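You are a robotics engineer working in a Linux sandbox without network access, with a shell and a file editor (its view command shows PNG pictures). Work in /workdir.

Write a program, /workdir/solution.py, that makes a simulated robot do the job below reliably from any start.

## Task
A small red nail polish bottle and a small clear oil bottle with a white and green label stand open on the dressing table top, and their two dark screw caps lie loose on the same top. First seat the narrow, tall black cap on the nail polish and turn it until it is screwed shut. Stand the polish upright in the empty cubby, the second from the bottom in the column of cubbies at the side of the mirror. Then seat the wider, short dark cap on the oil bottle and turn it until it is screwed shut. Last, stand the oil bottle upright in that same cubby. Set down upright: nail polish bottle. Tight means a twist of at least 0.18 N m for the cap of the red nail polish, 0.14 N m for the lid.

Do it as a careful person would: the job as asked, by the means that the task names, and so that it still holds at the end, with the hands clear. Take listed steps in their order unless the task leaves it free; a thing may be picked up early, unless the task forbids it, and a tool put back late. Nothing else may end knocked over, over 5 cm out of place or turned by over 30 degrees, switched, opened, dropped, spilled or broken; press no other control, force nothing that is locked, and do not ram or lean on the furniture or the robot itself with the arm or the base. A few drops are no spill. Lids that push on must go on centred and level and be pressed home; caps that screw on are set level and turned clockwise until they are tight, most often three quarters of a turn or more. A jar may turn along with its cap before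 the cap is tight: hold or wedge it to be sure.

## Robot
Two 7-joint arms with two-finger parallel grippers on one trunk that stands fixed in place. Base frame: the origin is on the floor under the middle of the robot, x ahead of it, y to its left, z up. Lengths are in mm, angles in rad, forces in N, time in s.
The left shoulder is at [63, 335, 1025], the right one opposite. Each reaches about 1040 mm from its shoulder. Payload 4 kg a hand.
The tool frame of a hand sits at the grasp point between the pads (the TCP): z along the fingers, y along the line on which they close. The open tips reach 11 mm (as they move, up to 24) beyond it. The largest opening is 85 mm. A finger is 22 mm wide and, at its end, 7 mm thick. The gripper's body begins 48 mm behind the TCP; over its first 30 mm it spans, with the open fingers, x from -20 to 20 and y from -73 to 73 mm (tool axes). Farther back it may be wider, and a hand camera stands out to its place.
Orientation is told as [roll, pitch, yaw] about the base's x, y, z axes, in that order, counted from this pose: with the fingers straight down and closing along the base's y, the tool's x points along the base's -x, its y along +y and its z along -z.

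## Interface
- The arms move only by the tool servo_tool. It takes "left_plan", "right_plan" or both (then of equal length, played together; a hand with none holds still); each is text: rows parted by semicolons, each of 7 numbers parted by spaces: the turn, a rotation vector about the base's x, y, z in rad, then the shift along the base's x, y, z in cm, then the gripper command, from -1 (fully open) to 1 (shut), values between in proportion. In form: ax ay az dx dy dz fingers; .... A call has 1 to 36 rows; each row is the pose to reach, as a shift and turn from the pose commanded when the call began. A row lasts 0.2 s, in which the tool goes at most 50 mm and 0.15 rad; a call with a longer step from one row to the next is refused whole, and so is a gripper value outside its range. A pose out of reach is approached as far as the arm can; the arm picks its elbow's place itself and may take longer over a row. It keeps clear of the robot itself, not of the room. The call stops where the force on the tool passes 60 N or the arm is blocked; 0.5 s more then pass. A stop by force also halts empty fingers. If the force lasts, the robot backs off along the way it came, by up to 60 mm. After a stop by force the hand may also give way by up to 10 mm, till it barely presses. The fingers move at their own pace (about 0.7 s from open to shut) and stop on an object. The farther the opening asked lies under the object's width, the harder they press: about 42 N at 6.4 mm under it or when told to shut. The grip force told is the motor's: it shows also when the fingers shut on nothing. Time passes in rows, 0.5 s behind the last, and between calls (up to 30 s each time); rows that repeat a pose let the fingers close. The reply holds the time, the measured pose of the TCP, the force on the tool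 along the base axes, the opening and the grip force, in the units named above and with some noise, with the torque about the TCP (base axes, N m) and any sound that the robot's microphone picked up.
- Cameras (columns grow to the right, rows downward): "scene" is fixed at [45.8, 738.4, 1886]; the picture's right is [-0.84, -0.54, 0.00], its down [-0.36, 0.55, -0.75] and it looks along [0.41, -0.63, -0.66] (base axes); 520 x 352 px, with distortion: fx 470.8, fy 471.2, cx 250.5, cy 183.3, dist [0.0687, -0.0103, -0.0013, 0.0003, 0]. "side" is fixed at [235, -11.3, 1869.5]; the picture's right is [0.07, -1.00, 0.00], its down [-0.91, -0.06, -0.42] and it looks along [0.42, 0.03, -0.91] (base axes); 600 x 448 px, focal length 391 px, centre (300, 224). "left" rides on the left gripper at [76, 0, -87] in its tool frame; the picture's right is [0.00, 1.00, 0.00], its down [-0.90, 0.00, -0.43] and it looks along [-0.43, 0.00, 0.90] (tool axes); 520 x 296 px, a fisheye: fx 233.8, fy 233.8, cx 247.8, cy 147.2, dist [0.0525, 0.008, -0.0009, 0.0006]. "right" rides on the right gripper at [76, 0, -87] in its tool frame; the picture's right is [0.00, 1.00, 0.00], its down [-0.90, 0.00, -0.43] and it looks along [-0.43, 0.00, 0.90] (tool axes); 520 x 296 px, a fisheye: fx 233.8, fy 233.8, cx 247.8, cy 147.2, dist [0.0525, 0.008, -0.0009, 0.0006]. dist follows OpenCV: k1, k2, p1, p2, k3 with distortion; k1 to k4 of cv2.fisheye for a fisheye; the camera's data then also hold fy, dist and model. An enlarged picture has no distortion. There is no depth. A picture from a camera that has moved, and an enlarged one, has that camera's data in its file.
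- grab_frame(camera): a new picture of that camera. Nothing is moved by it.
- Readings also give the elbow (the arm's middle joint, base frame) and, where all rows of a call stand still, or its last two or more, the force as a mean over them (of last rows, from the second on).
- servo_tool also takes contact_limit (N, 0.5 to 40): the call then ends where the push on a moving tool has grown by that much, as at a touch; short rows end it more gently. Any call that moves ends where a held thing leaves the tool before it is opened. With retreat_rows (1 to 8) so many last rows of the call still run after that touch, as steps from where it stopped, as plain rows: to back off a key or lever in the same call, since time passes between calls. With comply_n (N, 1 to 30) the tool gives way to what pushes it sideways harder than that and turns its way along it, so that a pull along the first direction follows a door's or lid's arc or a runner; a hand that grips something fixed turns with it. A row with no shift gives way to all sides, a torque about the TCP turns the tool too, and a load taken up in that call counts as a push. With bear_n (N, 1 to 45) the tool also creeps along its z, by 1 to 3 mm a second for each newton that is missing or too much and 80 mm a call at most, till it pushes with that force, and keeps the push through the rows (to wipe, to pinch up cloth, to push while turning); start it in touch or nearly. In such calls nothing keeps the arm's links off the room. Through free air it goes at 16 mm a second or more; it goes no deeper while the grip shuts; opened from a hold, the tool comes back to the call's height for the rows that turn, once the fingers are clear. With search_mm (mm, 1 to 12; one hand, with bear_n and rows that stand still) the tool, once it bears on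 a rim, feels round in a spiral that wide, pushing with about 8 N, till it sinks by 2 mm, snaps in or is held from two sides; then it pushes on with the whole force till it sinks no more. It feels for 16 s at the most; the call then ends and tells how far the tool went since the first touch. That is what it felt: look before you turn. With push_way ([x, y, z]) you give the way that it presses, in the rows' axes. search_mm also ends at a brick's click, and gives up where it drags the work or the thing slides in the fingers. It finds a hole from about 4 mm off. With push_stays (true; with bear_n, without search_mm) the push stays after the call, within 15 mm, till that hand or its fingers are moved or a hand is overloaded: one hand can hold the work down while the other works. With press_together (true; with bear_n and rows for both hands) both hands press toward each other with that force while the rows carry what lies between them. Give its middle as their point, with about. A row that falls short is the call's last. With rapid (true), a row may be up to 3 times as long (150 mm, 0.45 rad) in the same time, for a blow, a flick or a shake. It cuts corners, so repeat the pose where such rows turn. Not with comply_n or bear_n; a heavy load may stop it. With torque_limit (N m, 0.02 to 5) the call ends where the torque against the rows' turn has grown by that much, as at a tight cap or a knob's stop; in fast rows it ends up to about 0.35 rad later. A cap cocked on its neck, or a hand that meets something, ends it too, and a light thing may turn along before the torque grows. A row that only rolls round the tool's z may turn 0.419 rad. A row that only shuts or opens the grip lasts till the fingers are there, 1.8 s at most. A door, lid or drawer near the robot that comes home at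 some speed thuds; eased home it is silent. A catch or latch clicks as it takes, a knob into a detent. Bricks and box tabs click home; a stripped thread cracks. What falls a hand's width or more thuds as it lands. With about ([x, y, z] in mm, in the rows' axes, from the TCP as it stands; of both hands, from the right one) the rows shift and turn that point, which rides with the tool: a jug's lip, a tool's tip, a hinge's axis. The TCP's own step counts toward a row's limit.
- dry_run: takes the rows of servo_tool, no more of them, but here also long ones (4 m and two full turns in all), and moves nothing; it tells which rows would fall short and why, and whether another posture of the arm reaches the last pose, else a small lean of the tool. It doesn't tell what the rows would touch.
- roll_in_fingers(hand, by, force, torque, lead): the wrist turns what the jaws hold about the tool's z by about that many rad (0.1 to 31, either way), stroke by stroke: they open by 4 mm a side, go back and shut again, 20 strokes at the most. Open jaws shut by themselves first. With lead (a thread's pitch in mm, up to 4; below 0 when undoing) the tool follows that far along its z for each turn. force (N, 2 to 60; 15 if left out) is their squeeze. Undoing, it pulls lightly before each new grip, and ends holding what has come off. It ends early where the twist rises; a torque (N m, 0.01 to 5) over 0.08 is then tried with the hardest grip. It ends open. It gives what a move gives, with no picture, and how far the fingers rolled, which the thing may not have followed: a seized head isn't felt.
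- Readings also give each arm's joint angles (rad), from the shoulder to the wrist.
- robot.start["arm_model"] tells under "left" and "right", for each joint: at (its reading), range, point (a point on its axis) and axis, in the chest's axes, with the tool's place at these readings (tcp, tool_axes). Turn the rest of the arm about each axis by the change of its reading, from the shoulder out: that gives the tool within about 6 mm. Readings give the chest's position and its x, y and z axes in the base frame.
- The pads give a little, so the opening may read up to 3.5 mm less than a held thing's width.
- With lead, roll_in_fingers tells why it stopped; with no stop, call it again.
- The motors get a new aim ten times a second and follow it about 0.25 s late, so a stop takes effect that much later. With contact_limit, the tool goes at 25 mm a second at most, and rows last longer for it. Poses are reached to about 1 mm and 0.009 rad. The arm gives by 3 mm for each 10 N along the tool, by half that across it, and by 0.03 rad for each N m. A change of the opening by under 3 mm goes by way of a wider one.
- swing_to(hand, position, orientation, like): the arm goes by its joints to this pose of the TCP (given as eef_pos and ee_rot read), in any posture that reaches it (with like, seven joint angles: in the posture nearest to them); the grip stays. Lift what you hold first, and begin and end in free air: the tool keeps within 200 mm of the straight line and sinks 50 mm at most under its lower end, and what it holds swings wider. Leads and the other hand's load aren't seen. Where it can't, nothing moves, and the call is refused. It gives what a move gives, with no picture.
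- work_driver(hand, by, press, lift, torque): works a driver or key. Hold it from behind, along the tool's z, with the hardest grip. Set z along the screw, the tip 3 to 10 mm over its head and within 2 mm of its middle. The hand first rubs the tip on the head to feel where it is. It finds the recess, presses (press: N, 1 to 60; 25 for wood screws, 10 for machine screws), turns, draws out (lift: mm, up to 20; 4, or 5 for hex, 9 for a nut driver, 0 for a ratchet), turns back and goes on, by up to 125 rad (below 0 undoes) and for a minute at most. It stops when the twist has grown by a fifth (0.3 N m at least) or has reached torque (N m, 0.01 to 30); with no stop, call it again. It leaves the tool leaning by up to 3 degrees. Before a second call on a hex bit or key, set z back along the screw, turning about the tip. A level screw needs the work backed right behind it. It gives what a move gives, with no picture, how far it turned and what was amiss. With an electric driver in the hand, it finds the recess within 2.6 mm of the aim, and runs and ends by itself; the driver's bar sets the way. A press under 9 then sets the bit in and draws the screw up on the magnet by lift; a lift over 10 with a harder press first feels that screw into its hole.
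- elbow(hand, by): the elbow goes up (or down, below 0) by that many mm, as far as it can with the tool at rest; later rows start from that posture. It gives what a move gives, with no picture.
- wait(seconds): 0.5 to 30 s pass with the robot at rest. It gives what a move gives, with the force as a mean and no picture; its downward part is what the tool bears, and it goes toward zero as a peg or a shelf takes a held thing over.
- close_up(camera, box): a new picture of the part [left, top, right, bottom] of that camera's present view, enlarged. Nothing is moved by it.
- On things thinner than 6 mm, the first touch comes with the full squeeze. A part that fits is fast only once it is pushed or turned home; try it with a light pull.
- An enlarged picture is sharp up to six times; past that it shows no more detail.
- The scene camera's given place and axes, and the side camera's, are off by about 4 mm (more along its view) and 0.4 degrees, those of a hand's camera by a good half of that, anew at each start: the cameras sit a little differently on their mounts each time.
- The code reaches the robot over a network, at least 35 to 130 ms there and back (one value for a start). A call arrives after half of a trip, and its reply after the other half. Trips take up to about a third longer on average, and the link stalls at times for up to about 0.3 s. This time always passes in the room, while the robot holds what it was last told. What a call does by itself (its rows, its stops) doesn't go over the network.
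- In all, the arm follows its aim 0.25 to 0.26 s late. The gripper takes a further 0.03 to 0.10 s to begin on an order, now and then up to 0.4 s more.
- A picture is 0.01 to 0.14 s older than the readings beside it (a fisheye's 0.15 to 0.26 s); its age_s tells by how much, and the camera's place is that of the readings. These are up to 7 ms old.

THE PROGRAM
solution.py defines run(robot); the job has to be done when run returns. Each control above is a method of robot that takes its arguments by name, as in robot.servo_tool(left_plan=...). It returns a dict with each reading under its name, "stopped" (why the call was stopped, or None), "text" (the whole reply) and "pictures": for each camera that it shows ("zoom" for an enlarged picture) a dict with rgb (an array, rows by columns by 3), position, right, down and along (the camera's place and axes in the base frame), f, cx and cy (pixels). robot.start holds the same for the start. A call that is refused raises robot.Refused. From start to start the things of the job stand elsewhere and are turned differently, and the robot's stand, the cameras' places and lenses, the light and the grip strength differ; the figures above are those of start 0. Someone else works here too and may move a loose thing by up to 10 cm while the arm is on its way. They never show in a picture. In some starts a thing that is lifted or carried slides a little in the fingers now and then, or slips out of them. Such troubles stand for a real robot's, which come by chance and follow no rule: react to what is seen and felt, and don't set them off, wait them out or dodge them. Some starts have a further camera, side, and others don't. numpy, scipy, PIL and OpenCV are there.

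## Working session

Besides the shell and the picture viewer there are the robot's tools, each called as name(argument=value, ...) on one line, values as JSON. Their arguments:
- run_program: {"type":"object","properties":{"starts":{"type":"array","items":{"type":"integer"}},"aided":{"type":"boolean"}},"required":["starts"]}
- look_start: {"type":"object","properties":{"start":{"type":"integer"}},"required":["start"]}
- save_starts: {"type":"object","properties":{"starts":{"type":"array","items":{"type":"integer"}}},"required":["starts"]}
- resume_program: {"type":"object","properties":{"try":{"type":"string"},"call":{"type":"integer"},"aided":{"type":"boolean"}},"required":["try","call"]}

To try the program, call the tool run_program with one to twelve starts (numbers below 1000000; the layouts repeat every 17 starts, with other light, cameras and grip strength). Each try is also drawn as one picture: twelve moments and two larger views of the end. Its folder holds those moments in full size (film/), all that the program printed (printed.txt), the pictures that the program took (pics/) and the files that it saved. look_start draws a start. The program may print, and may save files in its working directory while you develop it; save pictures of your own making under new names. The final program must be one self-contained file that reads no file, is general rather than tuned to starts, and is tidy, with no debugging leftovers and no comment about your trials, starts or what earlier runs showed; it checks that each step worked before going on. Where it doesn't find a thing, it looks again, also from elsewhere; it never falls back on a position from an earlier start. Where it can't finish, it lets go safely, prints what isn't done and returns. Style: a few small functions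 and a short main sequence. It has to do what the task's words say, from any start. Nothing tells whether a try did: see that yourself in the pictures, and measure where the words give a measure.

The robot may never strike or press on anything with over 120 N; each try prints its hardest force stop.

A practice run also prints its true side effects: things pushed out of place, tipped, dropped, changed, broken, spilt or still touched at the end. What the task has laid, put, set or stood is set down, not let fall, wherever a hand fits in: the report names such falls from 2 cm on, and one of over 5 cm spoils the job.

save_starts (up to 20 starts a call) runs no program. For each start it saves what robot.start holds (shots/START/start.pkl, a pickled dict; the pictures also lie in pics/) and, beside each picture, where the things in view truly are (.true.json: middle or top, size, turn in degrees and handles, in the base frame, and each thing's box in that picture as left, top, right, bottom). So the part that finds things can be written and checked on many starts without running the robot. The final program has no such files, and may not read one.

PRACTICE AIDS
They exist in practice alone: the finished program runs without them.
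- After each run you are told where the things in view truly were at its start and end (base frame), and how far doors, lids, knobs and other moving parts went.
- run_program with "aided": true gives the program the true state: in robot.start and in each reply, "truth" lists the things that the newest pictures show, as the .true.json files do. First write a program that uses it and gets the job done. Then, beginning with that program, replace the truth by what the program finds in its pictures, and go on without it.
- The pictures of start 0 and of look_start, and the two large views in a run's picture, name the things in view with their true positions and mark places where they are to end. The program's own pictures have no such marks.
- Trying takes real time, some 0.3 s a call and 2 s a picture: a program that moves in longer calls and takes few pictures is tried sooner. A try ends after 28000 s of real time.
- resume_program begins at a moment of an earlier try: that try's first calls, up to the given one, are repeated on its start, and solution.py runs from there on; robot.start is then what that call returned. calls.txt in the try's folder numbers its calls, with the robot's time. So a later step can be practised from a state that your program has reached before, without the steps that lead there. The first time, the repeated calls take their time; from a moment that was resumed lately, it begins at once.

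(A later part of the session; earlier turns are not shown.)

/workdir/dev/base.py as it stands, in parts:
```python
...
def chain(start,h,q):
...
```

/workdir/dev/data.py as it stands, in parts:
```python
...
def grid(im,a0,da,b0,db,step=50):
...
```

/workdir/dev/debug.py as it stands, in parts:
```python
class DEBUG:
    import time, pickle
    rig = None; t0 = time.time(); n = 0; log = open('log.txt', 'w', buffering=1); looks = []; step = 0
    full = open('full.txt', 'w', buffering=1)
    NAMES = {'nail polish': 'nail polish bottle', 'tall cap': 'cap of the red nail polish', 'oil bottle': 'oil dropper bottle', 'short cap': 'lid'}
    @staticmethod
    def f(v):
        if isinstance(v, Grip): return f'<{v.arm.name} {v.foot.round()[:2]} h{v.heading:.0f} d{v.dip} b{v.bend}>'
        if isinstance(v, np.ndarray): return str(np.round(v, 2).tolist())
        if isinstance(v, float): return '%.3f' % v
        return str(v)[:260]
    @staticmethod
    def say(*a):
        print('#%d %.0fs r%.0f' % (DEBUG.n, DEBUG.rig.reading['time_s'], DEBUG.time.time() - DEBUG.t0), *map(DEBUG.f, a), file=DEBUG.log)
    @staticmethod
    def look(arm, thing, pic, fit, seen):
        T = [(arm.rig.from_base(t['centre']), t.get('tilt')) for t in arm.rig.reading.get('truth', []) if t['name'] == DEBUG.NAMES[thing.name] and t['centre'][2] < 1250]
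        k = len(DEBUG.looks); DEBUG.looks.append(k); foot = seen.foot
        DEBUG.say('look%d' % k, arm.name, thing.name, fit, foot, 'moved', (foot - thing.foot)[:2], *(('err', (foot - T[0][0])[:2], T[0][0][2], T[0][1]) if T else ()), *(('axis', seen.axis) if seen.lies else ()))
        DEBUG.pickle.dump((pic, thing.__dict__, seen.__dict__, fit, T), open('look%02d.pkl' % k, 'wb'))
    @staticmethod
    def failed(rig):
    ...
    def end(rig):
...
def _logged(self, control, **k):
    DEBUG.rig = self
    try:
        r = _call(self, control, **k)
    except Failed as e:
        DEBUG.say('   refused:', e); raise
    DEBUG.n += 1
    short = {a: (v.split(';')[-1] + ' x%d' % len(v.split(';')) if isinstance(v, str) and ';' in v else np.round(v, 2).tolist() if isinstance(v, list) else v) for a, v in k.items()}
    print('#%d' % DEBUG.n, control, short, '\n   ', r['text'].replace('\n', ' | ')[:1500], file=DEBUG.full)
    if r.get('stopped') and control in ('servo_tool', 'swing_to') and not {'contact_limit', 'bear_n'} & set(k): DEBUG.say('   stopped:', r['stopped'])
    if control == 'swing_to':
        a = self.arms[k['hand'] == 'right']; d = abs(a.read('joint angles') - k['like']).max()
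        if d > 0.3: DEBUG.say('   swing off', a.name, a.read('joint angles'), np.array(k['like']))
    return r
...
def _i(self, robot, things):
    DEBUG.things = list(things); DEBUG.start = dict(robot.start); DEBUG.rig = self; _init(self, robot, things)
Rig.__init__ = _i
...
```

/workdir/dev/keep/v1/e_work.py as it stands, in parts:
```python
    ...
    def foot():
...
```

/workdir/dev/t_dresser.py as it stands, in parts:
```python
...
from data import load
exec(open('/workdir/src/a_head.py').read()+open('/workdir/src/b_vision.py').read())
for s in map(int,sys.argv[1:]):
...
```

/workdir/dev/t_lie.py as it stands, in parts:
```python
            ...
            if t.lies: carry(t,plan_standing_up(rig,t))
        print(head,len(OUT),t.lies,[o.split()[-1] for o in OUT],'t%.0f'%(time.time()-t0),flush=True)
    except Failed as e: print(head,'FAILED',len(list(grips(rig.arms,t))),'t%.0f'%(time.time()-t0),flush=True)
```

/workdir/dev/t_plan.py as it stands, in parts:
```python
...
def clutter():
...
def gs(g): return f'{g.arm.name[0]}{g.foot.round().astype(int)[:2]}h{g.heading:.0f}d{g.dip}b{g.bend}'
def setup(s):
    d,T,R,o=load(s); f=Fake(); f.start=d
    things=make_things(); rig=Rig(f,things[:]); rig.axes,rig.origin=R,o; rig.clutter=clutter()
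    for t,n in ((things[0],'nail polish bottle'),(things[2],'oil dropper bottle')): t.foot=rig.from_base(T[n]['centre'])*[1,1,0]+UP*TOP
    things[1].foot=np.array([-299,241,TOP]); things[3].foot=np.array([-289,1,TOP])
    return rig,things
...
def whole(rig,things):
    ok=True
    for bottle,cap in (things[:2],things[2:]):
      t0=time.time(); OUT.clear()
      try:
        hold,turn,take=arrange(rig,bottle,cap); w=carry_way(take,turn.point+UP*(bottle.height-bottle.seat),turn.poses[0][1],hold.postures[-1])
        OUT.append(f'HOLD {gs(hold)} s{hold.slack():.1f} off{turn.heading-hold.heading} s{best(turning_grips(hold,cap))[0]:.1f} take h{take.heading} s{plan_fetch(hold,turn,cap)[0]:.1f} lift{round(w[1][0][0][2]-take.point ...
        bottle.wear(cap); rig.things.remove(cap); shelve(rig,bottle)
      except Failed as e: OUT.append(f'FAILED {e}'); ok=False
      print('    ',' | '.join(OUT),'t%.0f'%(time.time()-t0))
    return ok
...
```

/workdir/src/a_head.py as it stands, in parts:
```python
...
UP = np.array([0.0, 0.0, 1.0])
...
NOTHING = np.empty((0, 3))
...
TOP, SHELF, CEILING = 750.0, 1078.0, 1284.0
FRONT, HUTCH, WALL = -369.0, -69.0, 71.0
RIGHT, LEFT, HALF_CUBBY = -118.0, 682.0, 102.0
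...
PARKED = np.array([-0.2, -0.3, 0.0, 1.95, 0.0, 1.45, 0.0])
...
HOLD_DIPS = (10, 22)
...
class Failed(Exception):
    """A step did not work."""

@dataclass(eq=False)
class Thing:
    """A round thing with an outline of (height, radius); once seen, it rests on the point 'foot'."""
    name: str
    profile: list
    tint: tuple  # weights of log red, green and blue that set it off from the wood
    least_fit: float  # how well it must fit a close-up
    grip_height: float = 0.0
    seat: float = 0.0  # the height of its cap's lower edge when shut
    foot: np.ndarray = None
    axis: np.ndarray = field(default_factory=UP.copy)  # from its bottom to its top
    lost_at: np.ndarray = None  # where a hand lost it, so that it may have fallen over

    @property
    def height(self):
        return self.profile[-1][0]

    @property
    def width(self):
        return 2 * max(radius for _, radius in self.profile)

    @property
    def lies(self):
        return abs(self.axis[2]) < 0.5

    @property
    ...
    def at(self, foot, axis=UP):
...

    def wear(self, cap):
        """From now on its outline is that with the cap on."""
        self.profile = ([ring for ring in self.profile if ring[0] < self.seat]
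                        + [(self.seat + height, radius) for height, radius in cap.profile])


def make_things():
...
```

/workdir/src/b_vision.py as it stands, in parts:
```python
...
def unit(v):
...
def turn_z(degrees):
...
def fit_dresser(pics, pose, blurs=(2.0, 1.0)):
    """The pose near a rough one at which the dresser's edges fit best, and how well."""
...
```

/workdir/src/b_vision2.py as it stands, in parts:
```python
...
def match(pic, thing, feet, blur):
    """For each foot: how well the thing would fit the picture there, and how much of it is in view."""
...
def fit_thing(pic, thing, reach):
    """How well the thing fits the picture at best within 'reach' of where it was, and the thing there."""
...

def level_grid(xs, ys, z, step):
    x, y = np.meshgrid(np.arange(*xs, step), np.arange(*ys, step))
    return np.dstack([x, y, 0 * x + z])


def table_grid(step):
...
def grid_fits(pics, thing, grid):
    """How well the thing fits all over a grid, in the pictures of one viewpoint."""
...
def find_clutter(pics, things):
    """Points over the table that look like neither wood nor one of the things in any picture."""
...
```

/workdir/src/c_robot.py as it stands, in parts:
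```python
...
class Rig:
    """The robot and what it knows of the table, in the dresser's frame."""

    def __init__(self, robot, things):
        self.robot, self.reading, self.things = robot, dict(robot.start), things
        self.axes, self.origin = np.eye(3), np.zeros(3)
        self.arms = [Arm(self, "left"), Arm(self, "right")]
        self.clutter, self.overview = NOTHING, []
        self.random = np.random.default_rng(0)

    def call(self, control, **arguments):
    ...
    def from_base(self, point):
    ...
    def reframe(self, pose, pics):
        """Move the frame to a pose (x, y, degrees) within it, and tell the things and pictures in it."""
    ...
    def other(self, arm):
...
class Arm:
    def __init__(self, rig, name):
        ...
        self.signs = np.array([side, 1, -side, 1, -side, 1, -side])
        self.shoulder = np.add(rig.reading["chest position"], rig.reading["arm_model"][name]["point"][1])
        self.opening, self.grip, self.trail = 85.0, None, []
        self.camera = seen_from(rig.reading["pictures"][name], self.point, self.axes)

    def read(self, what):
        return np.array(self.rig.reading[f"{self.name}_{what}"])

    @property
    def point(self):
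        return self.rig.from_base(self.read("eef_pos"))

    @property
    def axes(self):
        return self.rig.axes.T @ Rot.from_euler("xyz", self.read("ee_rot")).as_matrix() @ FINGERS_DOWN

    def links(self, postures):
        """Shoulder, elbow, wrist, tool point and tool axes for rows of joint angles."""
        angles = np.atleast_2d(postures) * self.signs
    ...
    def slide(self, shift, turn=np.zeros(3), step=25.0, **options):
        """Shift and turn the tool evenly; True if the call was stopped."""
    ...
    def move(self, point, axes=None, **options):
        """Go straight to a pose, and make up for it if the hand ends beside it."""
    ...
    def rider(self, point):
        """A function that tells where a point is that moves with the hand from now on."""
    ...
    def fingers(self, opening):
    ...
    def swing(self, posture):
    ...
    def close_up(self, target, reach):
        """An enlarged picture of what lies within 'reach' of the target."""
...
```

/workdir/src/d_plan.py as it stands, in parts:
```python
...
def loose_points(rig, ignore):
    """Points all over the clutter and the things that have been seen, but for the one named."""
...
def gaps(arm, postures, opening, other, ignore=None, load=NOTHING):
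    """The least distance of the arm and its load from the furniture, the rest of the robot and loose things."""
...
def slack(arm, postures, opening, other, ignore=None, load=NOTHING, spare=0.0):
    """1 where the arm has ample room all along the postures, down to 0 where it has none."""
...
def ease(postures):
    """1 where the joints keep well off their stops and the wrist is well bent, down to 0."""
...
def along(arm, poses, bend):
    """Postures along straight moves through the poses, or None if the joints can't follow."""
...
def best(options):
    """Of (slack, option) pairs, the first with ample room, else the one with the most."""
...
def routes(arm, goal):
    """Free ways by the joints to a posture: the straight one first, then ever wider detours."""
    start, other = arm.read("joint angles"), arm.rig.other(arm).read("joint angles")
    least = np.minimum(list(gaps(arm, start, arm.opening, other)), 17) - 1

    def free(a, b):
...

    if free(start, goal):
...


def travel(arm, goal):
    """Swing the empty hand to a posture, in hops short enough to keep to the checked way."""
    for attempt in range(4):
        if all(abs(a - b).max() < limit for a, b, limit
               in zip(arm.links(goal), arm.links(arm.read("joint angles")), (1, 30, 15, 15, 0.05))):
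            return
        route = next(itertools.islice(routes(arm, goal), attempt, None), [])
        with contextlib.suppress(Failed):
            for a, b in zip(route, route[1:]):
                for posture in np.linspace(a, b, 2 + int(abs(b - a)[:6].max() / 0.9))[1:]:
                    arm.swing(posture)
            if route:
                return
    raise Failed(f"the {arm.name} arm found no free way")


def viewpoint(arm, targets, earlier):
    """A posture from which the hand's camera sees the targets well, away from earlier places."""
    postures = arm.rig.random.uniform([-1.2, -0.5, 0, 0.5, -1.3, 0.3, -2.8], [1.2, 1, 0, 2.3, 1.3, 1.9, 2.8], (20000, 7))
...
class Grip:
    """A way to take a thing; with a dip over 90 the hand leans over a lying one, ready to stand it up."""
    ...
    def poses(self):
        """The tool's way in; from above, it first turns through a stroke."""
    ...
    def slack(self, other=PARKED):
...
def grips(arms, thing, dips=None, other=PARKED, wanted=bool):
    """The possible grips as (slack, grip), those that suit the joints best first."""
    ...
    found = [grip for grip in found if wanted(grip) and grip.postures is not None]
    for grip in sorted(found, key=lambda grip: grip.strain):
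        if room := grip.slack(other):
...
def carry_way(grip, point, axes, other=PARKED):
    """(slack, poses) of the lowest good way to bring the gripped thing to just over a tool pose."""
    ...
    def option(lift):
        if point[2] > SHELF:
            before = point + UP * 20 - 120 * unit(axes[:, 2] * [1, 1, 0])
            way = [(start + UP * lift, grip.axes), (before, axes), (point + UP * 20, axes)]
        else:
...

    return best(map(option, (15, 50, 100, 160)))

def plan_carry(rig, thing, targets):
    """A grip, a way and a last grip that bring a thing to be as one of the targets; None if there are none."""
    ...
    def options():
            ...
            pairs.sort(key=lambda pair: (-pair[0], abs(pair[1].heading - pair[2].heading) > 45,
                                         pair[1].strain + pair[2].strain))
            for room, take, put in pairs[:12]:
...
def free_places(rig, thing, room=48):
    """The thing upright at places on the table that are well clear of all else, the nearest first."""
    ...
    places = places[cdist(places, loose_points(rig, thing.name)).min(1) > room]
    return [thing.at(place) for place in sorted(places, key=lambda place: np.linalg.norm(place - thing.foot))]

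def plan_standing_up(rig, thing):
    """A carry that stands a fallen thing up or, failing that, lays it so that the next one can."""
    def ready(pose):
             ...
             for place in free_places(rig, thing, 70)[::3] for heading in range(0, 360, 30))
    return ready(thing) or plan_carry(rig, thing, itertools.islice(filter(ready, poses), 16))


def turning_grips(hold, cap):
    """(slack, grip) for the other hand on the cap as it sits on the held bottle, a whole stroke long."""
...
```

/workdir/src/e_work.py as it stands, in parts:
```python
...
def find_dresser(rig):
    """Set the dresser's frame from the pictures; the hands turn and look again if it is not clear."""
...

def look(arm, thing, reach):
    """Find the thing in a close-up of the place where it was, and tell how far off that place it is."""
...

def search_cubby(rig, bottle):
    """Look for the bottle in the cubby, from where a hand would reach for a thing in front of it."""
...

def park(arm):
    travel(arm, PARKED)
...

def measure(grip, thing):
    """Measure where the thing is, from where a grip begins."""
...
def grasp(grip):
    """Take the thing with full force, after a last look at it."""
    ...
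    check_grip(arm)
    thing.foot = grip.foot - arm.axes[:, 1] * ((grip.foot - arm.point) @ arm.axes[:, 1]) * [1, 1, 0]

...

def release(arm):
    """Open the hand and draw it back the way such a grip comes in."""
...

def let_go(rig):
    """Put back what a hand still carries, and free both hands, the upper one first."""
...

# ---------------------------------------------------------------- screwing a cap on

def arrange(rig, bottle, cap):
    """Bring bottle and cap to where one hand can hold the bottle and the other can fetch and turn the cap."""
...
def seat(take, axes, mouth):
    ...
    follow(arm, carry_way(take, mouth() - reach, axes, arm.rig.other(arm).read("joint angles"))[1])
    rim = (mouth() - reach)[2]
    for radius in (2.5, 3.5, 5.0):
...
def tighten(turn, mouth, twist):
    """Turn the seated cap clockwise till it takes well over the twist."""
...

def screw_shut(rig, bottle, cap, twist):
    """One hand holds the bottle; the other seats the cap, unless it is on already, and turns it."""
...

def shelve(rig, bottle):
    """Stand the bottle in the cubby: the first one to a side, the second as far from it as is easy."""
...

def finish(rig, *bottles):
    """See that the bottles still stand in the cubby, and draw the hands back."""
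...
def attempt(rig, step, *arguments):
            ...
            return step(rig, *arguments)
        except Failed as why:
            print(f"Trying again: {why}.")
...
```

```bash
cd /workdir && python3 - <<'E'
def rep(p,a,b):
    s=open(p).read(); assert s.count(a)==1,(p,a,s.count(a)); open(p,'w').write(s.replace(a,b))
def cut(p,a,b,new):
    s=open(p).read(); i=s.index(a); j=s.index(b,i) if b else len(s); open(p,'w').write(s[:i]+new+s[j:])
A='src/a_head.py'
cut(A,'@dataclass(eq=False)\nclass Thing','    @property\n    def height','''@dataclass(eq=False)
class Thing:
    """A round thing with a shape of (height, radius); once seen, it rests on the point 'foot'."""
    name: str
    shape: list
    tint: tuple  # weights of log red, green and blue that set it off from the wood
    least_fit: float  # how well it must fit a close-up
    grip_height: float = 0.0
    cap: "Thing" = None
    seat: float = 0.0  # the height of its cap's lower edge when shut
    twist: float = 0.0  # N m that make its cap tight
    capped: bool = False
    tight: bool = False
    foot: np.ndarray = None
    axis: np.ndarray = field(default_factory=UP.copy)  # from its bottom to its top
    lost_at: np.ndarray = None  # where a hand lost it, so that it may have fallen over

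    @property
    def profile(self):
        if not self.capped:
            return self.shape
        return ([ring for ring in self.shape if ring[0] < self.seat]
                + [(self.seat + height, radius) for height, radius in self.cap.shape])

''')
rep(A,'''    @property
    def middle(self):''','''    @property
    def upright(self):
        return self.axis[2] > 0.5

    @property
    def middle(self):''')
cut(A,'    def wear(self, cap):',None,'''    def guises(self, step):
        """It in every way that it may rest, lying every 'step' degrees, with and without a loose cap."""
        axes = [UP] + ([] if self.cap else [-UP]) + [turn_z(heading)[0] for heading in range(0, 360, step)]
        return [replace(self, axis=axis, capped=capped) for axis in axes for capped in {self.tight, bool(self.cap)}]


def make_bottles():
    red, brown, dark = (2, -2, 0), (8, -10, 2), (-4, 0, 1.5)
    polish = [(0, 12.5), (1.5, 13.5), (22, 13.5), (26.5, 11.3), (30, 5), (39, 5)]
    oil = [(0, 14.5), (2, 16), (44, 16), (58, 9.2), (60, 10.6), (62, 9), (79.5, 9)]
    tall_cap = Thing("tall cap", [(0, 8.8), (26.5, 6.9), (28, 5.6)], dark, 0.42, grip_height=23)
    short_cap = Thing("short cap", [(0, 11.8), (16, 11.6), (18, 10)], dark, 0.42)
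    return [Thing("nail polish", polish, red, 0.45, cap=tall_cap, seat=31, twist=0.18),
            Thing("oil bottle", oil, brown, 0.33, grip_height=28, cap=short_cap, seat=65.5, twist=0.14)]
''')

B='src/b_vision2.py'
rep(B,'''def level_grid(xs''','''def recognise(pic, thing, reach):
    """The same, in whichever way it rests; upright where that fits about as well."""
    feet = thing.foot + level_grid((-reach, reach), (-reach, reach), 0, 1.5).reshape(-1, 3)
    rough = [(match(pic, guise, feet, 1.0)[0], guise) for guise in thing.guises(15)]
    rough.sort(key=lambda pair: -pair[0].max() - pair[1].upright)
    found = [fit_thing(pic, guise.at(feet[fits.argmax()], guise.axis), 3) for fits, guise in rough[:6]]
    return max(found, key=lambda pair: pair[0] + 0.04 * pair[1].upright)


def level_grid(xs''')

C='src/c_robot.py'
rep(C,'''    def __init__(self, robot, things):
        self.robot, self.reading, self.things = robot, dict(robot.start), things''','''    def __init__(self, robot, bottles):
        self.robot, self.reading, self.bottles = robot, dict(robot.start), bottles''')
rep(C,'''        self.random = np.random.default_rng(0)
''','''        self.random, self.failures = np.random.default_rng(0), 0

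    @property
    def things(self):
        """The bottles, and the caps that are not on them."""
        return self.bottles + [bottle.cap for bottle in self.bottles if not bottle.capped]

    def whim(self):
        """A random addition to the cost of a choice, so that a step that fails is tried in other ways."""
        return self.random.uniform(0, self.failures)
''')

D='src/d_plan.py'
rep(D,'''    least = np.minimum(list(gaps(arm, start, arm.opening, other)), 17) - 1
''','''    least = np.minimum(list(gaps(arm, np.array([start, goal]), arm.opening, other)), 17) - 1
''')
cut(D,'def travel(arm, goal):','def viewpoint(','''def travel(arm, goal):
    """Swing the empty hand to a posture, in hops short enough to keep to the checked way."""
    for attempt, hop in enumerate((0.9, 0.5, 0.9, 0.3, 0.5, 1.2)):
        if all(abs(a - b).max() < limit for a, b, limit
               in zip(arm.links(goal), arm.links(arm.read("joint angles")), (1, 30, 15, 15, 0.05))):
            return
        route = next(itertools.islice(routes(arm, goal), attempt ** 2 // 2, None), None)
        if route is None:
            break
        with contextlib.suppress(Failed):
            for a, b in zip(route, route[1:]):
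                for posture in np.linspace(a, b, 2 + int(abs(b - a)[:6].max() / hop))[1:]:
                    arm.swing(posture)
            return
    raise Failed(f"the {arm.name} arm found no free way")


''')
rep(D,'''key=lambda grip: grip.strain):''','''key=lambda grip: grip.strain + grip.arm.rig.whim()):''')
rep(D,'''            before = point + UP * 20 - 120 * unit(axes[:, 2] * [1, 1, 0])
            way = [(start + UP * lift, grip.axes), (before, axes), (point + UP * 20, axes)]''','''            over = point + UP * 30
            way = [(start + UP * lift, grip.axes), (over - 120 * unit(axes[:, 2] * [1, 1, 0]), axes), (over, axes)]''')
rep(D,'(15, 50, 100, 160)','(30, 60, 105, 160)')
rep(D,'''                                         pair[1].strain + pair[2].strain))''','''                                         pair[1].strain + pair[2].strain + rig.whim()))''')
rep(D,'''    return [thing.at(place) for place in sorted(places, key=lambda place: np.linalg.norm(place - thing.foot))]''',
'''    places = sorted(places, key=lambda place: np.linalg.norm(place - thing.foot) + 30 * rig.whim())
    return [thing.at(place) for place in places]''')
rep(D,'''    return ready(thing) or plan_carry(rig, thing, itertools.islice(filter(ready, poses), 16))''','''    if not thing.lies:
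        return plan_carry(rig, thing, poses)
    return ready(thing) or plan_carry(rig, thing, itertools.islice(filter(ready, poses), 16))''')
cut(D,'def turning_grips(hold, cap):',None,'''def turning_grips(hold):
    """(slack, grip) for the other hand on the cap as it sits on the held bottle, a whole stroke long."""
    arm, bottle, holder = hold.arm.rig.other(hold.arm), hold.thing, hold.postures[-1]
    for offset in (0, 30, -30, 60, -60, 90, -90):
        grip = Grip(arm, bottle.cap.at(hold.foot + UP * bottle.seat), hold.heading + offset, 90, 1)
        (free, first), (_, last), *_ = grip.poses
        postures = along(arm, [(free, last), (free, first), (grip.point, first), (grip.point, last)], 1)
        room = slack(arm, postures, bottle.cap.width + 10, holder, bottle.name)
        if room and grip.postures is not None and slack(arm, grip.postures[:1], grip.opening, holder, spare=16):
            yield min(2.5 * room, ease(postures)), grip  # the hands know each other's place well


def plan_fetch(hold, turn, cap):
    """(slack, (grip, way)) for taking the cap from above and bringing it over the held bottle."""
    holder, mouth = hold.postures[-1], turn.point + UP * (hold.thing.height - hold.thing.seat)

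    def option(room, take):
        way_room, way = carry_way(take, mouth, turn.poses[0][1], holder)
        return min(room, 2 * way_room), (take, way)

    takes = grips([turn.arm], cap, [90], holder, lambda grip: grip.bend == 1)
    return best(itertools.starmap(option, itertools.islice(takes, 8)))


def places_to_fetch_from(hold, turn):
    """Free places for the cap, out of the holding hand's way, that the turning hand reaches."""
    for place in free_places(hold.arm.rig, hold.thing.cap):
        aside = cdist([place.foot], np.linspace(hold.foot, hold.foot - 250 * hold.axes[:, 2])).min()
        if aside > 90 and plan_fetch(hold, turn, place)[0] >= 1:
            yield place


def plan_workplace(rig, bottle):
    """Grips for holding the bottle, from the side, and for turning the cap; best where both are now."""
    here = [bottle] if min(bottle.foot[0] - FRONT, bottle.foot[1] - RIGHT) > 20 else []
    holders = [arm for arm in rig.arms if bottle.capped or any(grips([rig.other(arm)], bottle.cap, [90]))]

    def options(places, cap_stays):
        for place, dip in itertools.product(places, HOLD_DIPS):
            for room, hold in grips(holders if cap_stays else rig.arms, place, [dip]):
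                turn_room, turn = best(turning_grips(hold))
                room = min(room, turn_room)
                if room > 0.25 and cap_stays and not bottle.capped:
                    room = min(room, plan_fetch(hold, turn, bottle.cap)[0])
                yield room * (2 if place is bottle else 1), (hold, turn)

    elsewhere = free_places(rig, bottle)
    searches = [(here, True), (here, False), (elsewhere[:30:2], True), (elsewhere, False)]
    room, plan = best(itertools.chain(*itertools.starmap(options, searches)))
    if not room:
        raise Failed(f"no place where both hands reach the {bottle.name}")
    return plan
''')

W='src/e_work.py'
cut(W,'def look(arm, thing, reach):','def search_cubby','''def look(arm, thing, reach, fitter=fit_thing):
    """Find the thing in a close-up of the place where it was, and tell how far off that place it is."""
    arm.rig.call("wait", seconds=0.5)  # a picture is older than its readings, so the hand must be at rest
    pic = arm.close_up(thing.foot + thing.middle, reach + thing.height / 2 + 15)
    fit, seen = fitter(pic, thing, reach)
    DEBUG.look(arm, thing, pic, fit, seen, fitter)
    if fit < thing.least_fit:
        raise Failed(f"the {thing.name} is not where it was expected")
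    shift = seen.foot - thing.foot
    thing.foot, thing.axis, thing.capped = seen.foot, seen.axis, seen.capped
    return shift


def view_table(arm, earlier):
    """Close-ups of the whole top from a new viewpoint."""
    make_way(arm)
    travel(arm, viewpoint(arm, table_grid(140).reshape(-1, 3)[:12], earlier))
    return [arm.close_up(np.array([(FRONT + HUTCH) / 2, y, TOP + 15]), 200)
            for y in np.linspace(RIGHT + 130, LEFT - 160, 3)]


def confirm(arm, thing, views, grid):
    """Look closely at the likeliest places for the thing; its foot stays None if it is at none."""
    may_lie = thing.lost_at is not None or len(views) > 2
    guises = thing.guises(20) if may_lie else [thing.at(None)]
    fits = np.max([np.mean([grid_fits(pics, guise, grid) for pics in views], axis=0) - 0.03 * guise.lies
                   for guise in guises if guise.capped == thing.capped], axis=0)
    if thing.lost_at is not None:
        fits -= np.linalg.norm((grid - thing.lost_at)[..., :2], axis=2) / 2500
    fits[KDTree(loose_points(arm.rig, thing.name)).query(grid + UP * 10)[0] < 8] = -1
    for _ in range(3):
        thing.foot = grid.reshape(-1, 3)[fits.argmax()]
        DEBUG.say('likely', thing.name, thing.foot, fits.max())
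        with contextlib.suppress(Failed):
            look(arm, thing, 18, recognise)
            return
        fits[np.linalg.norm(grid - thing.foot, axis=2) < 25] = -1
    thing.foot = None


def survey(rig):
    """Find the things on the table and what else lies there, from as many viewpoints as it takes."""
    everything = rig.bottles + [bottle.cap for bottle in rig.bottles]
    for thing in everything:
        thing.foot = thing.foot if thing.shelved else None
    views = []
    for arm in rig.arms * 3:
        views.append(view_table(arm, [pics[0]["position"] for pics in views] or NOTHING))
        if len(views) == 2:
            pics = sum(views, rig.overview)
            rig.reframe(fit_dresser(pics, np.zeros(3), (5.0, 2.0, 1.0))[1], pics)
        for thing in everything:
            if len(views) > 1 and thing.foot is None and thing in rig.things:
                confirm(arm, thing, views, table_grid(3.0))
        missing = [thing.name for thing in rig.things if thing.foot is None]
        if not missing:
            rig.clutter = find_clutter(sum(views, []), [thing for thing in rig.things if not thing.shelved])
            return
    raise Failed(f"the {missing[0]} was not found")


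''')
cut(W,'def park(arm):','def measure(','''def make_way(arm):
    """Park the other arm; this one goes first if it stands in its way."""
    try:
        travel(arm.rig.other(arm), PARKED)
    except Failed:
        travel(arm, PARKED)
        travel(arm.rig.other(arm), PARKED)


def approach(grip):
    """Bring the open hand to where a grip begins."""
    arm = grip.arm
    if arm.rig.other(arm).grip is None:
        make_way(arm)
    arm.fingers(grip.opening)
    travel(arm, grip.postures[0])


''')
cut(W,'''    thing.foot = grip.foot - arm.axes[:, 1] *''','def release(','''    thing.foot = centred(arm, grip.foot)


def centred(arm, foot):
    """The foot of a held thing, moved to midway between the fingers."""
    return foot - arm.axes[:, 1] * ((foot - arm.point) @ arm.axes[:, 1]) * [1, 1, 0]


def holds_something(arm):
    return arm.opening == 0 and arm.read("gripper_width") > 4


def check_grip(arm):
    if not -6 < arm.read("gripper_width") - arm.grip.thing.width < 2.5:
        raise Failed(f"the {arm.name} hand does not hold the {arm.grip.thing.name}")


def follow(arm, way):
    """Carry the held thing through the poses, noting the way back."""
    for point, axes in way:
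        arm.trail.append((arm.point, arm.axes))
        arm.move(point, axes)
        check_grip(arm)


def touch_down(arm, height, beyond=7):
    """Lower the held thing until it bears on something, which is expected at this height of the tool."""
    while arm.point[2] > height - beyond and holds_something(arm):
        before = arm.point[2]
        stopped = arm.slide(-UP * min(24, before - height + beyond + 1), step=0.7, contact_limit=2)
        DEBUG.say('touch', stopped, arm.point[2] - height, arm.read('gripper_width'))
        if stopped and holds_something(arm) and (arm.point[2] < height + 2 or before - arm.point[2] < 1.5):
            return
    raise Failed(f"the {arm.grip.thing.name} was not set down")


''')
cut(W,'def let_go(rig):','# ---------------------------------------------------------------- screwing','''def put_back(arm):
    """Set what the hand still carries down where it came from; it may hang lower than it did."""
    (point, _), *way = arm.trail
    for pose in way[::-1]:
        arm.move(*pose, contact_limit=5)
    touch_down(arm, point[2])


def let_go(rig):
    """Put back what is still carried, and free both hands, the upper one first."""
    for arm in sorted((arm for arm in rig.arms if arm.grip), key=lambda arm: -arm.grip.dip):
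        if arm.trail:
            with contextlib.suppress(Failed):
                if holds_something(arm):
                    put_back(arm)
            arm.grip.thing.lost_at = arm.point
        release(arm)


def carry(thing, plan):
    """Set the thing down as planned, and see that it rests there as it should."""
    if not plan:
        raise Failed(f"no way to carry the {thing.name}")
    take, way, put = plan
    DEBUG.say('carry', thing.name, take, put)
    grasp(take)
    follow(take.arm, carry_way(take, put.point, put.axes)[1] or way)
    touch_down(take.arm, put.point[2])
    thing.foot, thing.axis, thing.lost_at = put.foot, put.thing.axis, put.foot
    release(take.arm)
    look(take.arm, thing, 24, recognise)
    if put.thing.upright and not thing.upright:
        raise Failed(f"the {thing.name} has fallen over")
    thing.lost_at = None if thing.upright else thing.foot


''')
cut(W,'def arrange(rig, bottle, cap):','    rim = (mouth()','''def arrange(rig, bottle):
    """Bring bottle and cap to where one hand can hold the bottle and the other can fetch and turn the cap."""
    for _ in range(5):
        hold, turn = plan_workplace(rig, bottle)
        if hold.thing is not bottle:
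            carry(bottle, plan_carry(rig, bottle, [hold.thing]))
            continue
        room, fetch = (1, None) if bottle.capped else plan_fetch(hold, turn, bottle.cap)
        if room >= 0.5:
            return hold, turn, fetch
        carry(bottle.cap, plan_carry(rig, bottle.cap, places_to_fetch_from(hold, turn)))
    raise Failed(f"the {bottle.name} and its cap could not be brought within reach")


def seat(take, way, mouth):
    """Fetch the cap, lower it on the neck and feel round till it has sunk over it; mouth() is the neck's top."""
    arm, axes = take.arm, way[-1][1]
    grasp(take)
    reach = axes @ arm.axes.T @ (take.thing.foot - arm.point)
    DEBUG.say('in hand', reach)
    follow(arm, carry_way(take, mouth() - reach, axes, arm.rig.other(arm).read("joint angles"))[1] or way)
''')
cut(W,'def screw_shut(rig, bottle, cap, twist):','def shelve(','''def screw_shut(rig, bottle):
    """One hand holds the bottle; the other seats the cap, unless it is on already, and turns it."""
    hold, turn, fetch = arrange(rig, bottle)
    DEBUG.say('plan', hold, turn, fetch and fetch[0])
    grasp(hold)
    turn.foot = bottle.foot + UP * bottle.seat
    approach(turn)
    measure(turn, bottle)
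    DEBUG.say('in holder', (bottle.foot - hold.arm.point) @ hold.arm.axes)
    mouth = hold.arm.rider(centred(hold.arm, bottle.foot) + UP * bottle.height)
    if fetch:
        seat(*fetch, mouth)
        bottle.capped, mouth = True, hold.arm.rider(turn.arm.point)
    tighten(turn, mouth, bottle.twist)
    bottle.tight = True
    let_go(rig)


''')
cut(W,'def finish(rig, *bottles):',None,'''def check_shelved(rig, bottle):
    """See that the bottle still stands in the cubby; one that was found elsewhere is put back first."""
    shelve(rig, bottle)
    bottle.lost_at = bottle.foot
    search_cubby(rig, bottle)
    if not (bottle.shelved and bottle.upright):
        raise Failed(f"the {bottle.name} does not stand in the cubby")
    bottle.lost_at = None


# ---------------------------------------------------------------- the job

def take_stock(rig):
    """Look afresh, first in the cubby for what was lost there, and stand up what has fallen over."""
    for thing in rig.things:
        if thing.lost_at is not None and thing.lost_at[2] >= SHELF:
            search_cubby(rig, thing)
    survey(rig)
    for thing in rig.things:
        for _ in range(4):
            if not thing.upright:
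                carry(thing, plan_standing_up(rig, thing))


def attempt(rig, step, bottle):
    """Do a step; if it goes wrong, let go, take stock and try again."""
    for rig.failures in range(8):
        try:
            if rig.failures or bottle.foot is None:
                take_stock(rig)
            return step(rig, bottle)
        except Failed as why:
            print(f"Trying again: {why}.")
            DEBUG.failed(rig)
            let_go(rig)
    raise Failed("it failed again and again")


def run(robot):
    polish, oil = make_bottles()
    rig = Rig(robot, [polish, oil])
    steps = {"screw the nail polish shut": (screw_shut, polish),
             "stand the nail polish in the cubby": (shelve, polish),
             "screw the oil bottle shut": (screw_shut, oil),
             "stand the oil bottle in the cubby": (shelve, oil),
             "see the nail polish stand beside it": (check_shelved, polish)}
    try:
        find_dresser(rig)
        for name in list(steps):
            attempt(rig, *steps[name])
            DEBUG.say('done', name)
            del steps[name]
    except Failed as why:
        print(f"Not done: {'; '.join(steps)} ({why}).")
    with contextlib.suppress(Failed):
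        for arm in rig.arms:
            make_way(arm)
    DEBUG.end(rig)
''')

G='dev/debug.py'
rep(G,"def look(arm, thing, pic, fit, seen):","def look(arm, thing, pic, fit, seen, fitter=None):")
rep(G,"*(('axis', seen.axis) if seen.lies else ()))","*(('axis', seen.axis) if not seen.upright else ()), 'capped' * seen.capped, 'REC' * (fitter is recognise))")
rep(G,"(pic, thing.__dict__, seen.__dict__, fit, T)","(pic, DEBUG.flat(thing), DEBUG.flat(seen), fit, T)")
cut(G,"    @staticmethod\n    def checkpoint","\n\n_call =",'''    @staticmethod
    def flat(t):
        return dict(name=t.name, foot=t.foot, axis=t.axis, capped=t.capped, tight=t.tight, lost_at=t.lost_at)
    @staticmethod
    def checkpoint(rig):
        DEBUG.pickle.dump(dict(step=DEBUG.step, things=[DEBUG.flat(t) for b in rig.bottles for t in (b, b.cap)], start=DEBUG.start,
                               rig={k: getattr(rig, k) for k in ('axes', 'origin', 'clutter', 'overview', 'failures')}, openings=[a.opening for a in rig.arms],
                               reading={k: v for k, v in rig.reading.items() if k != 'pictures'}), open('ck%03d.pkl' % DEBUG.n, 'wb'))
''')
rep(G,"DEBUG.things = list(things); ","")
rep(G,"DEBUG.say('   refused:', e); raise","DEBUG.say('   refused:', e, k.get('hand'), *(a.read('joint angles') for a in self.arms), np.array(k.get('like', 0))); raise")

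T='dev/t_plan.py'
cut(T,'    things=make_things()','rng=np','''    p,o_=make_bottles(); things=[p,p.cap,o_,o_.cap]; rig=Rig(f,[p,o_]); rig.axes,rig.origin=R,o; rig.clutter=clutter()
    for t,n in ((things[0],'nail polish bottle'),(things[2],'oil dropper bottle')): t.foot=rig.from_base(T[n]['centre'])*[1,1,0]+UP*TOP
    things[1].foot=np.array([-299,241,TOP]); things[3].foot=np.array([-289,1,TOP])
    return rig,things
''')
cut(T,'        hold,turn,take=arrange','      except Failed','''        hold,turn,(take,w)=arrange(rig,bottle)
        OUT.append(f'HOLD {gs(hold)} s{hold.slack():.1f} off{turn.heading-hold.heading} s{best(turning_grips(hold))[0]:.1f} take h{take.heading} s{plan_fetch(hold,turn,cap)[0]:.1f} lift{round(w[0][0][2]-take.point[2])}')
        bottle.capped=bottle.tight=True; shelve(rig,bottle)
''')
rep(T,"'t%.0f'%(time.time()-t0))","'t%.0f'%(time.time()-t0),flush=True)")
E
export OMP_NUM_THREADS=1; (timeout 570 python3 dev/t_plan.py 0 1 2 3 4 6 7 8 > /tmp/p1.txt 2>&1 &) ; timeout 570 python3 dev/t_plan.py 9 10 11 12 13 14 15 16 5 > /tmp/p2.txt 2>&1; cat /tmp/p1.txt /tmp/p2.txt | sed 's/ s1.0//g'
```

```text
start 0
     HOLD r[-288  147]h15d10b-1 off0 take h-15 lift69 | nail r[-288  147]h0d25b-1>r[-17 -45]h-30d25b-1 lift30 t2
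     HOLD r[-344  247]h30d10b-1 off0 take h-45 lift110 | oil  r[-344  247]h30d25b-1>r[-17  15]h0d25b-1 lift30 t2
start 1
     nail r[-176  278]h75d25b-1>r[-319  177]h75d25b-1 lift30 | tall l[-299  241]h45d60b1>l[-284   72]h75d60b1 lift60 | HOLD r[-316  179]h30d10b-1 off0 take h15 lift69 | nail r[-316  179]h75d25b-1>r[-17  45]h30d25b-1 lift30 t15
     oil  l[-82 100]h15d25b-1>l[-214    2]h30d25b-1 lift30 | FAILED no carry short cap t20
start 2
     nail l[-129   -2]h15d25b-1>l[-249  -68]h30d25b-1 lift30 | HOLD r[-248  -66]h120d10b-1 off0 take h30 lift69 | nail r[-248  -66]h15d25b-1>r[-17  45]h30d25b-1 lift30 t7
     oil  r[-146  162]h75d25b-1>r[-214  107]h90d25b-1 lift30 | HOLD r[-212  107]h0d22b1 off0 take h-90 lift110 | oil  r[-212  107]h45d25b-1>r[-17 -15]h0d25b-1 lift30 t8
start 3
     nail l[-214  213]h30d60b1>l[-319  177]h-15d60b1 lift30 | tall l[-299  241]h45d60b1>l[-284  -68]h75d60b1 lift105 | HOLD r[-321  177]h30d10b-1 off0 take h0 lift99 | nail r[-321  177]h45d25b-1>r[-17  45]h30d25b-1 lift60 t11
     HOLD r[-274   90]h15d22b-1 off0 take h-45 s0.5 lift110 | oil  r[-274   90]h45d25b-1>r[-17 -15]h0d25b-1 lift30 t3
start 4
     nail r[-132  248]h60d25b-1>r[-319  177]h75d25b-1 lift30 | HOLD r[-316  179]h30d10b-1 off0 take h30 lift69 | nail r[-316  179]h75d25b-1>r[-17  45]h30d25b-1 lift30 t28
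     HOLD l[-163  -63]h60d10b-1 off60 take h75 lift110 | oil  r[-163  -63]h15d25b-1>r[-17 -15]h0d25b-1 lift30 t2
start 6
     nail r[-270   74]h120d40b-1>r[-214  -33]h105d40b-1 lift30 | tall l[-299  241]h105d60b1>l[-249   72]h90d60b1 lift30 | HOLD l[-216  -33]h90d10b-1 off0 take h75 lift69 | nail l[-216  -33]h60d25b-1>l[-17  45]h30d25b-1 lift30 t24
     HOLD l[-339   60]h-30d10b-1 off30 take h90 lift110 | oil  l[-339   60]h-45d25b-1>l[-27 -25]h-15d25b-1 lift30 t4
start 7
     nail l[-93  99]h15d25b-1>l[-179  -68]h30d25b-1 lift30 | tall r[-299  241]h105d60b1>r[-249  107]h105d60b1 lift60 | HOLD l[-180  -67]h60d10b-1 off30 take h105 lift69 | nail r[-180  -67]h15d25b-1>r[-17  45]h30d25b-1 lift30 t31
     HOLD r[-324  140]h45d10b-1 off0 take h-15 lift110 | oil  r[-324  140]h45d25b-1>r[-27 -15]h0d25b-1 lift30 t5
start 8
     nail l[-244  138]h0d25b-1>l[-284  142]h-15d25b-1 lift30 | HOLD l[-287  141]h-15d10b-1 off0 take h30 lift69 | nail r[-287  141]h-45d25b-1>r[-17 -45]h-30d25b-1 lift30 t7
     shor l[-289    1]h-30d25b-1>l[-249   37]h-15d25b-1 lift30 | HOLD l[-255  247]h-15d22b-1 off0 take h30 lift110 | oil  r[-255  247]h-15d25b-1>r[-37  15]h0d25b-1 lift30 t9
start 9
     nail l[-282  146]h45d60b1>l[-284  -68]h0d60b1 lift30 | HOLD r[-284  -68]h90d10b-1 off-30 take h-30 lift69 | nail r[-284  -68]h90d25b-1>r[-17 -45]h-30d25b-1 lift30 t56
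     HOLD l[-214  126]h-75d22b-1 off0 take h30 lift110 | oil  r[-214  126]h-15d25b-1>r[-17  15]h0d25b-1 lift30 t2
start 10
     nail l[-175  313]h60d25b-1>l[-319  142]h60d25b-1 lift30 | tall l[-299  241]h15d25b-1>l[-319  247]h15d25b-1 lift30 | HOLD r[-322  141]h30d10b-1 off0 take h45 lift69 | nail r[-322  141]h60d25b-1>r[-17  45]h30d25b-1 lift30 t16
     HOLD r[-344  -57]h120d10b-1 off0 take h30 lift110 | oil  r[-344  -57]h45d25b-1>r[-17 -15]h0d25b-1 lift30 t2
start 11
     HOLD r[-320  294]h15d10b-1 off0 take h-45 lift69 | nail r[-320  294]h75d25b-1>r[-17  35]h30d25b-1 lift30 t2
     HOLD l[-318   86]h15d10b-1 off0 take h-15 lift110 | oil  r[-318   86]h-15d25b-1>r[-27 -25]h-15d25b-1 lift30 t4
start 12
     tall r[-299  241]h90d25b-1>r[-249  107]h45d25b-1 lift30 | HOLD l[-233  -35]h90d10b-1 off0 take h90 lift69 | nail l[-233  -35]h90d25b-1>l[-17  45]h30d25b-1 lift30 t4
     oil  r[-140  249]h60d25b-1>r[-214  212]h90d25b-1 lift30 | HOLD r[-213  212]h30d22b-1 off0 take h15 lift184 | oil  r[-213  212]h45d25b-1>r[-17 -15]h0d25b-1 lift30 t6
start 13
     nail r[-213  122]h90d25b-1>r[-319  142]h60d25b-1 lift30 | HOLD r[-316  139]h30d10b-1 off0 take h30 lift69 | nail r[-316  139]h60d25b-1>r[-17  45]h30d25b-1 lift30 t13
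     HOLD r[-307  -65]h0d10b-1 off0 take h30 lift110 | oil  r[-307  -65]h0d25b-1>r[-17 -15]h0d25b-1 lift30 t3
start 14
     HOLD r[-332  319]h45d10b-1 off0 take h-15 s0.7 lift99 | nail r[-332  319]h60d25b-1>r[-17  45]h30d25b-1 lift30 t2
     HOLD r[-312  134]h30d10b-1 off0 take h0 lift110 | oil  r[-312  134]h45d25b-1>r[-17 -15]h0d25b-1 lift30 t2
start 15
     tall l[-299  241]h15d25b-1>l[-284  -68]h45d25b-1 lift60 | HOLD r[-288  146]h15d10b-1 off0 take h0 lift69 | nail r[-288  146]h60d25b-1>r[-17  45]h30d25b-1 lift30 t3
     oil  r[-231  259]h75d25b-1>r[-319  177]h75d25b-1 lift30 | HOLD r[-320  175]h30d10b-1 off0 take h15 lift110 | oil  l[-320  175]h-30d25b1>l[-27 -25]h-15d25b1 lift30 t20
start 16
     HOLD r[-334   -9]h0d10b-1 s0.8 off0 take h30 lift99 | nail r[-334   -9]h15d25b-1>r[-17  45]h30d25b-1 lift30 t1
     HOLD l[-296   49]h-15d10b-1 s0.5 off0 take h120 lift110 | oil  r[-296   49]h30d25b-1>r[-17 -15]h0d25b-1 lift30 t3
start 5
     HOLD r[-290  201]h75d22b-1 off0 s0.3 take h75 lift69 | nail r[-290  201]h75d25b-1>r[-17  45]h30d25b-1 lift30 t81
     shor l[-289    1]h-90d25b-1>l[-249   37]h-75d25b-1 lift30 | HOLD l[-286  -58]h-30d22b-1 off0 take h15 lift110 | oil  r[-286  -58]h-45d25b-1>r[-17 -15]h0d25b-1 lift30 t5
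```

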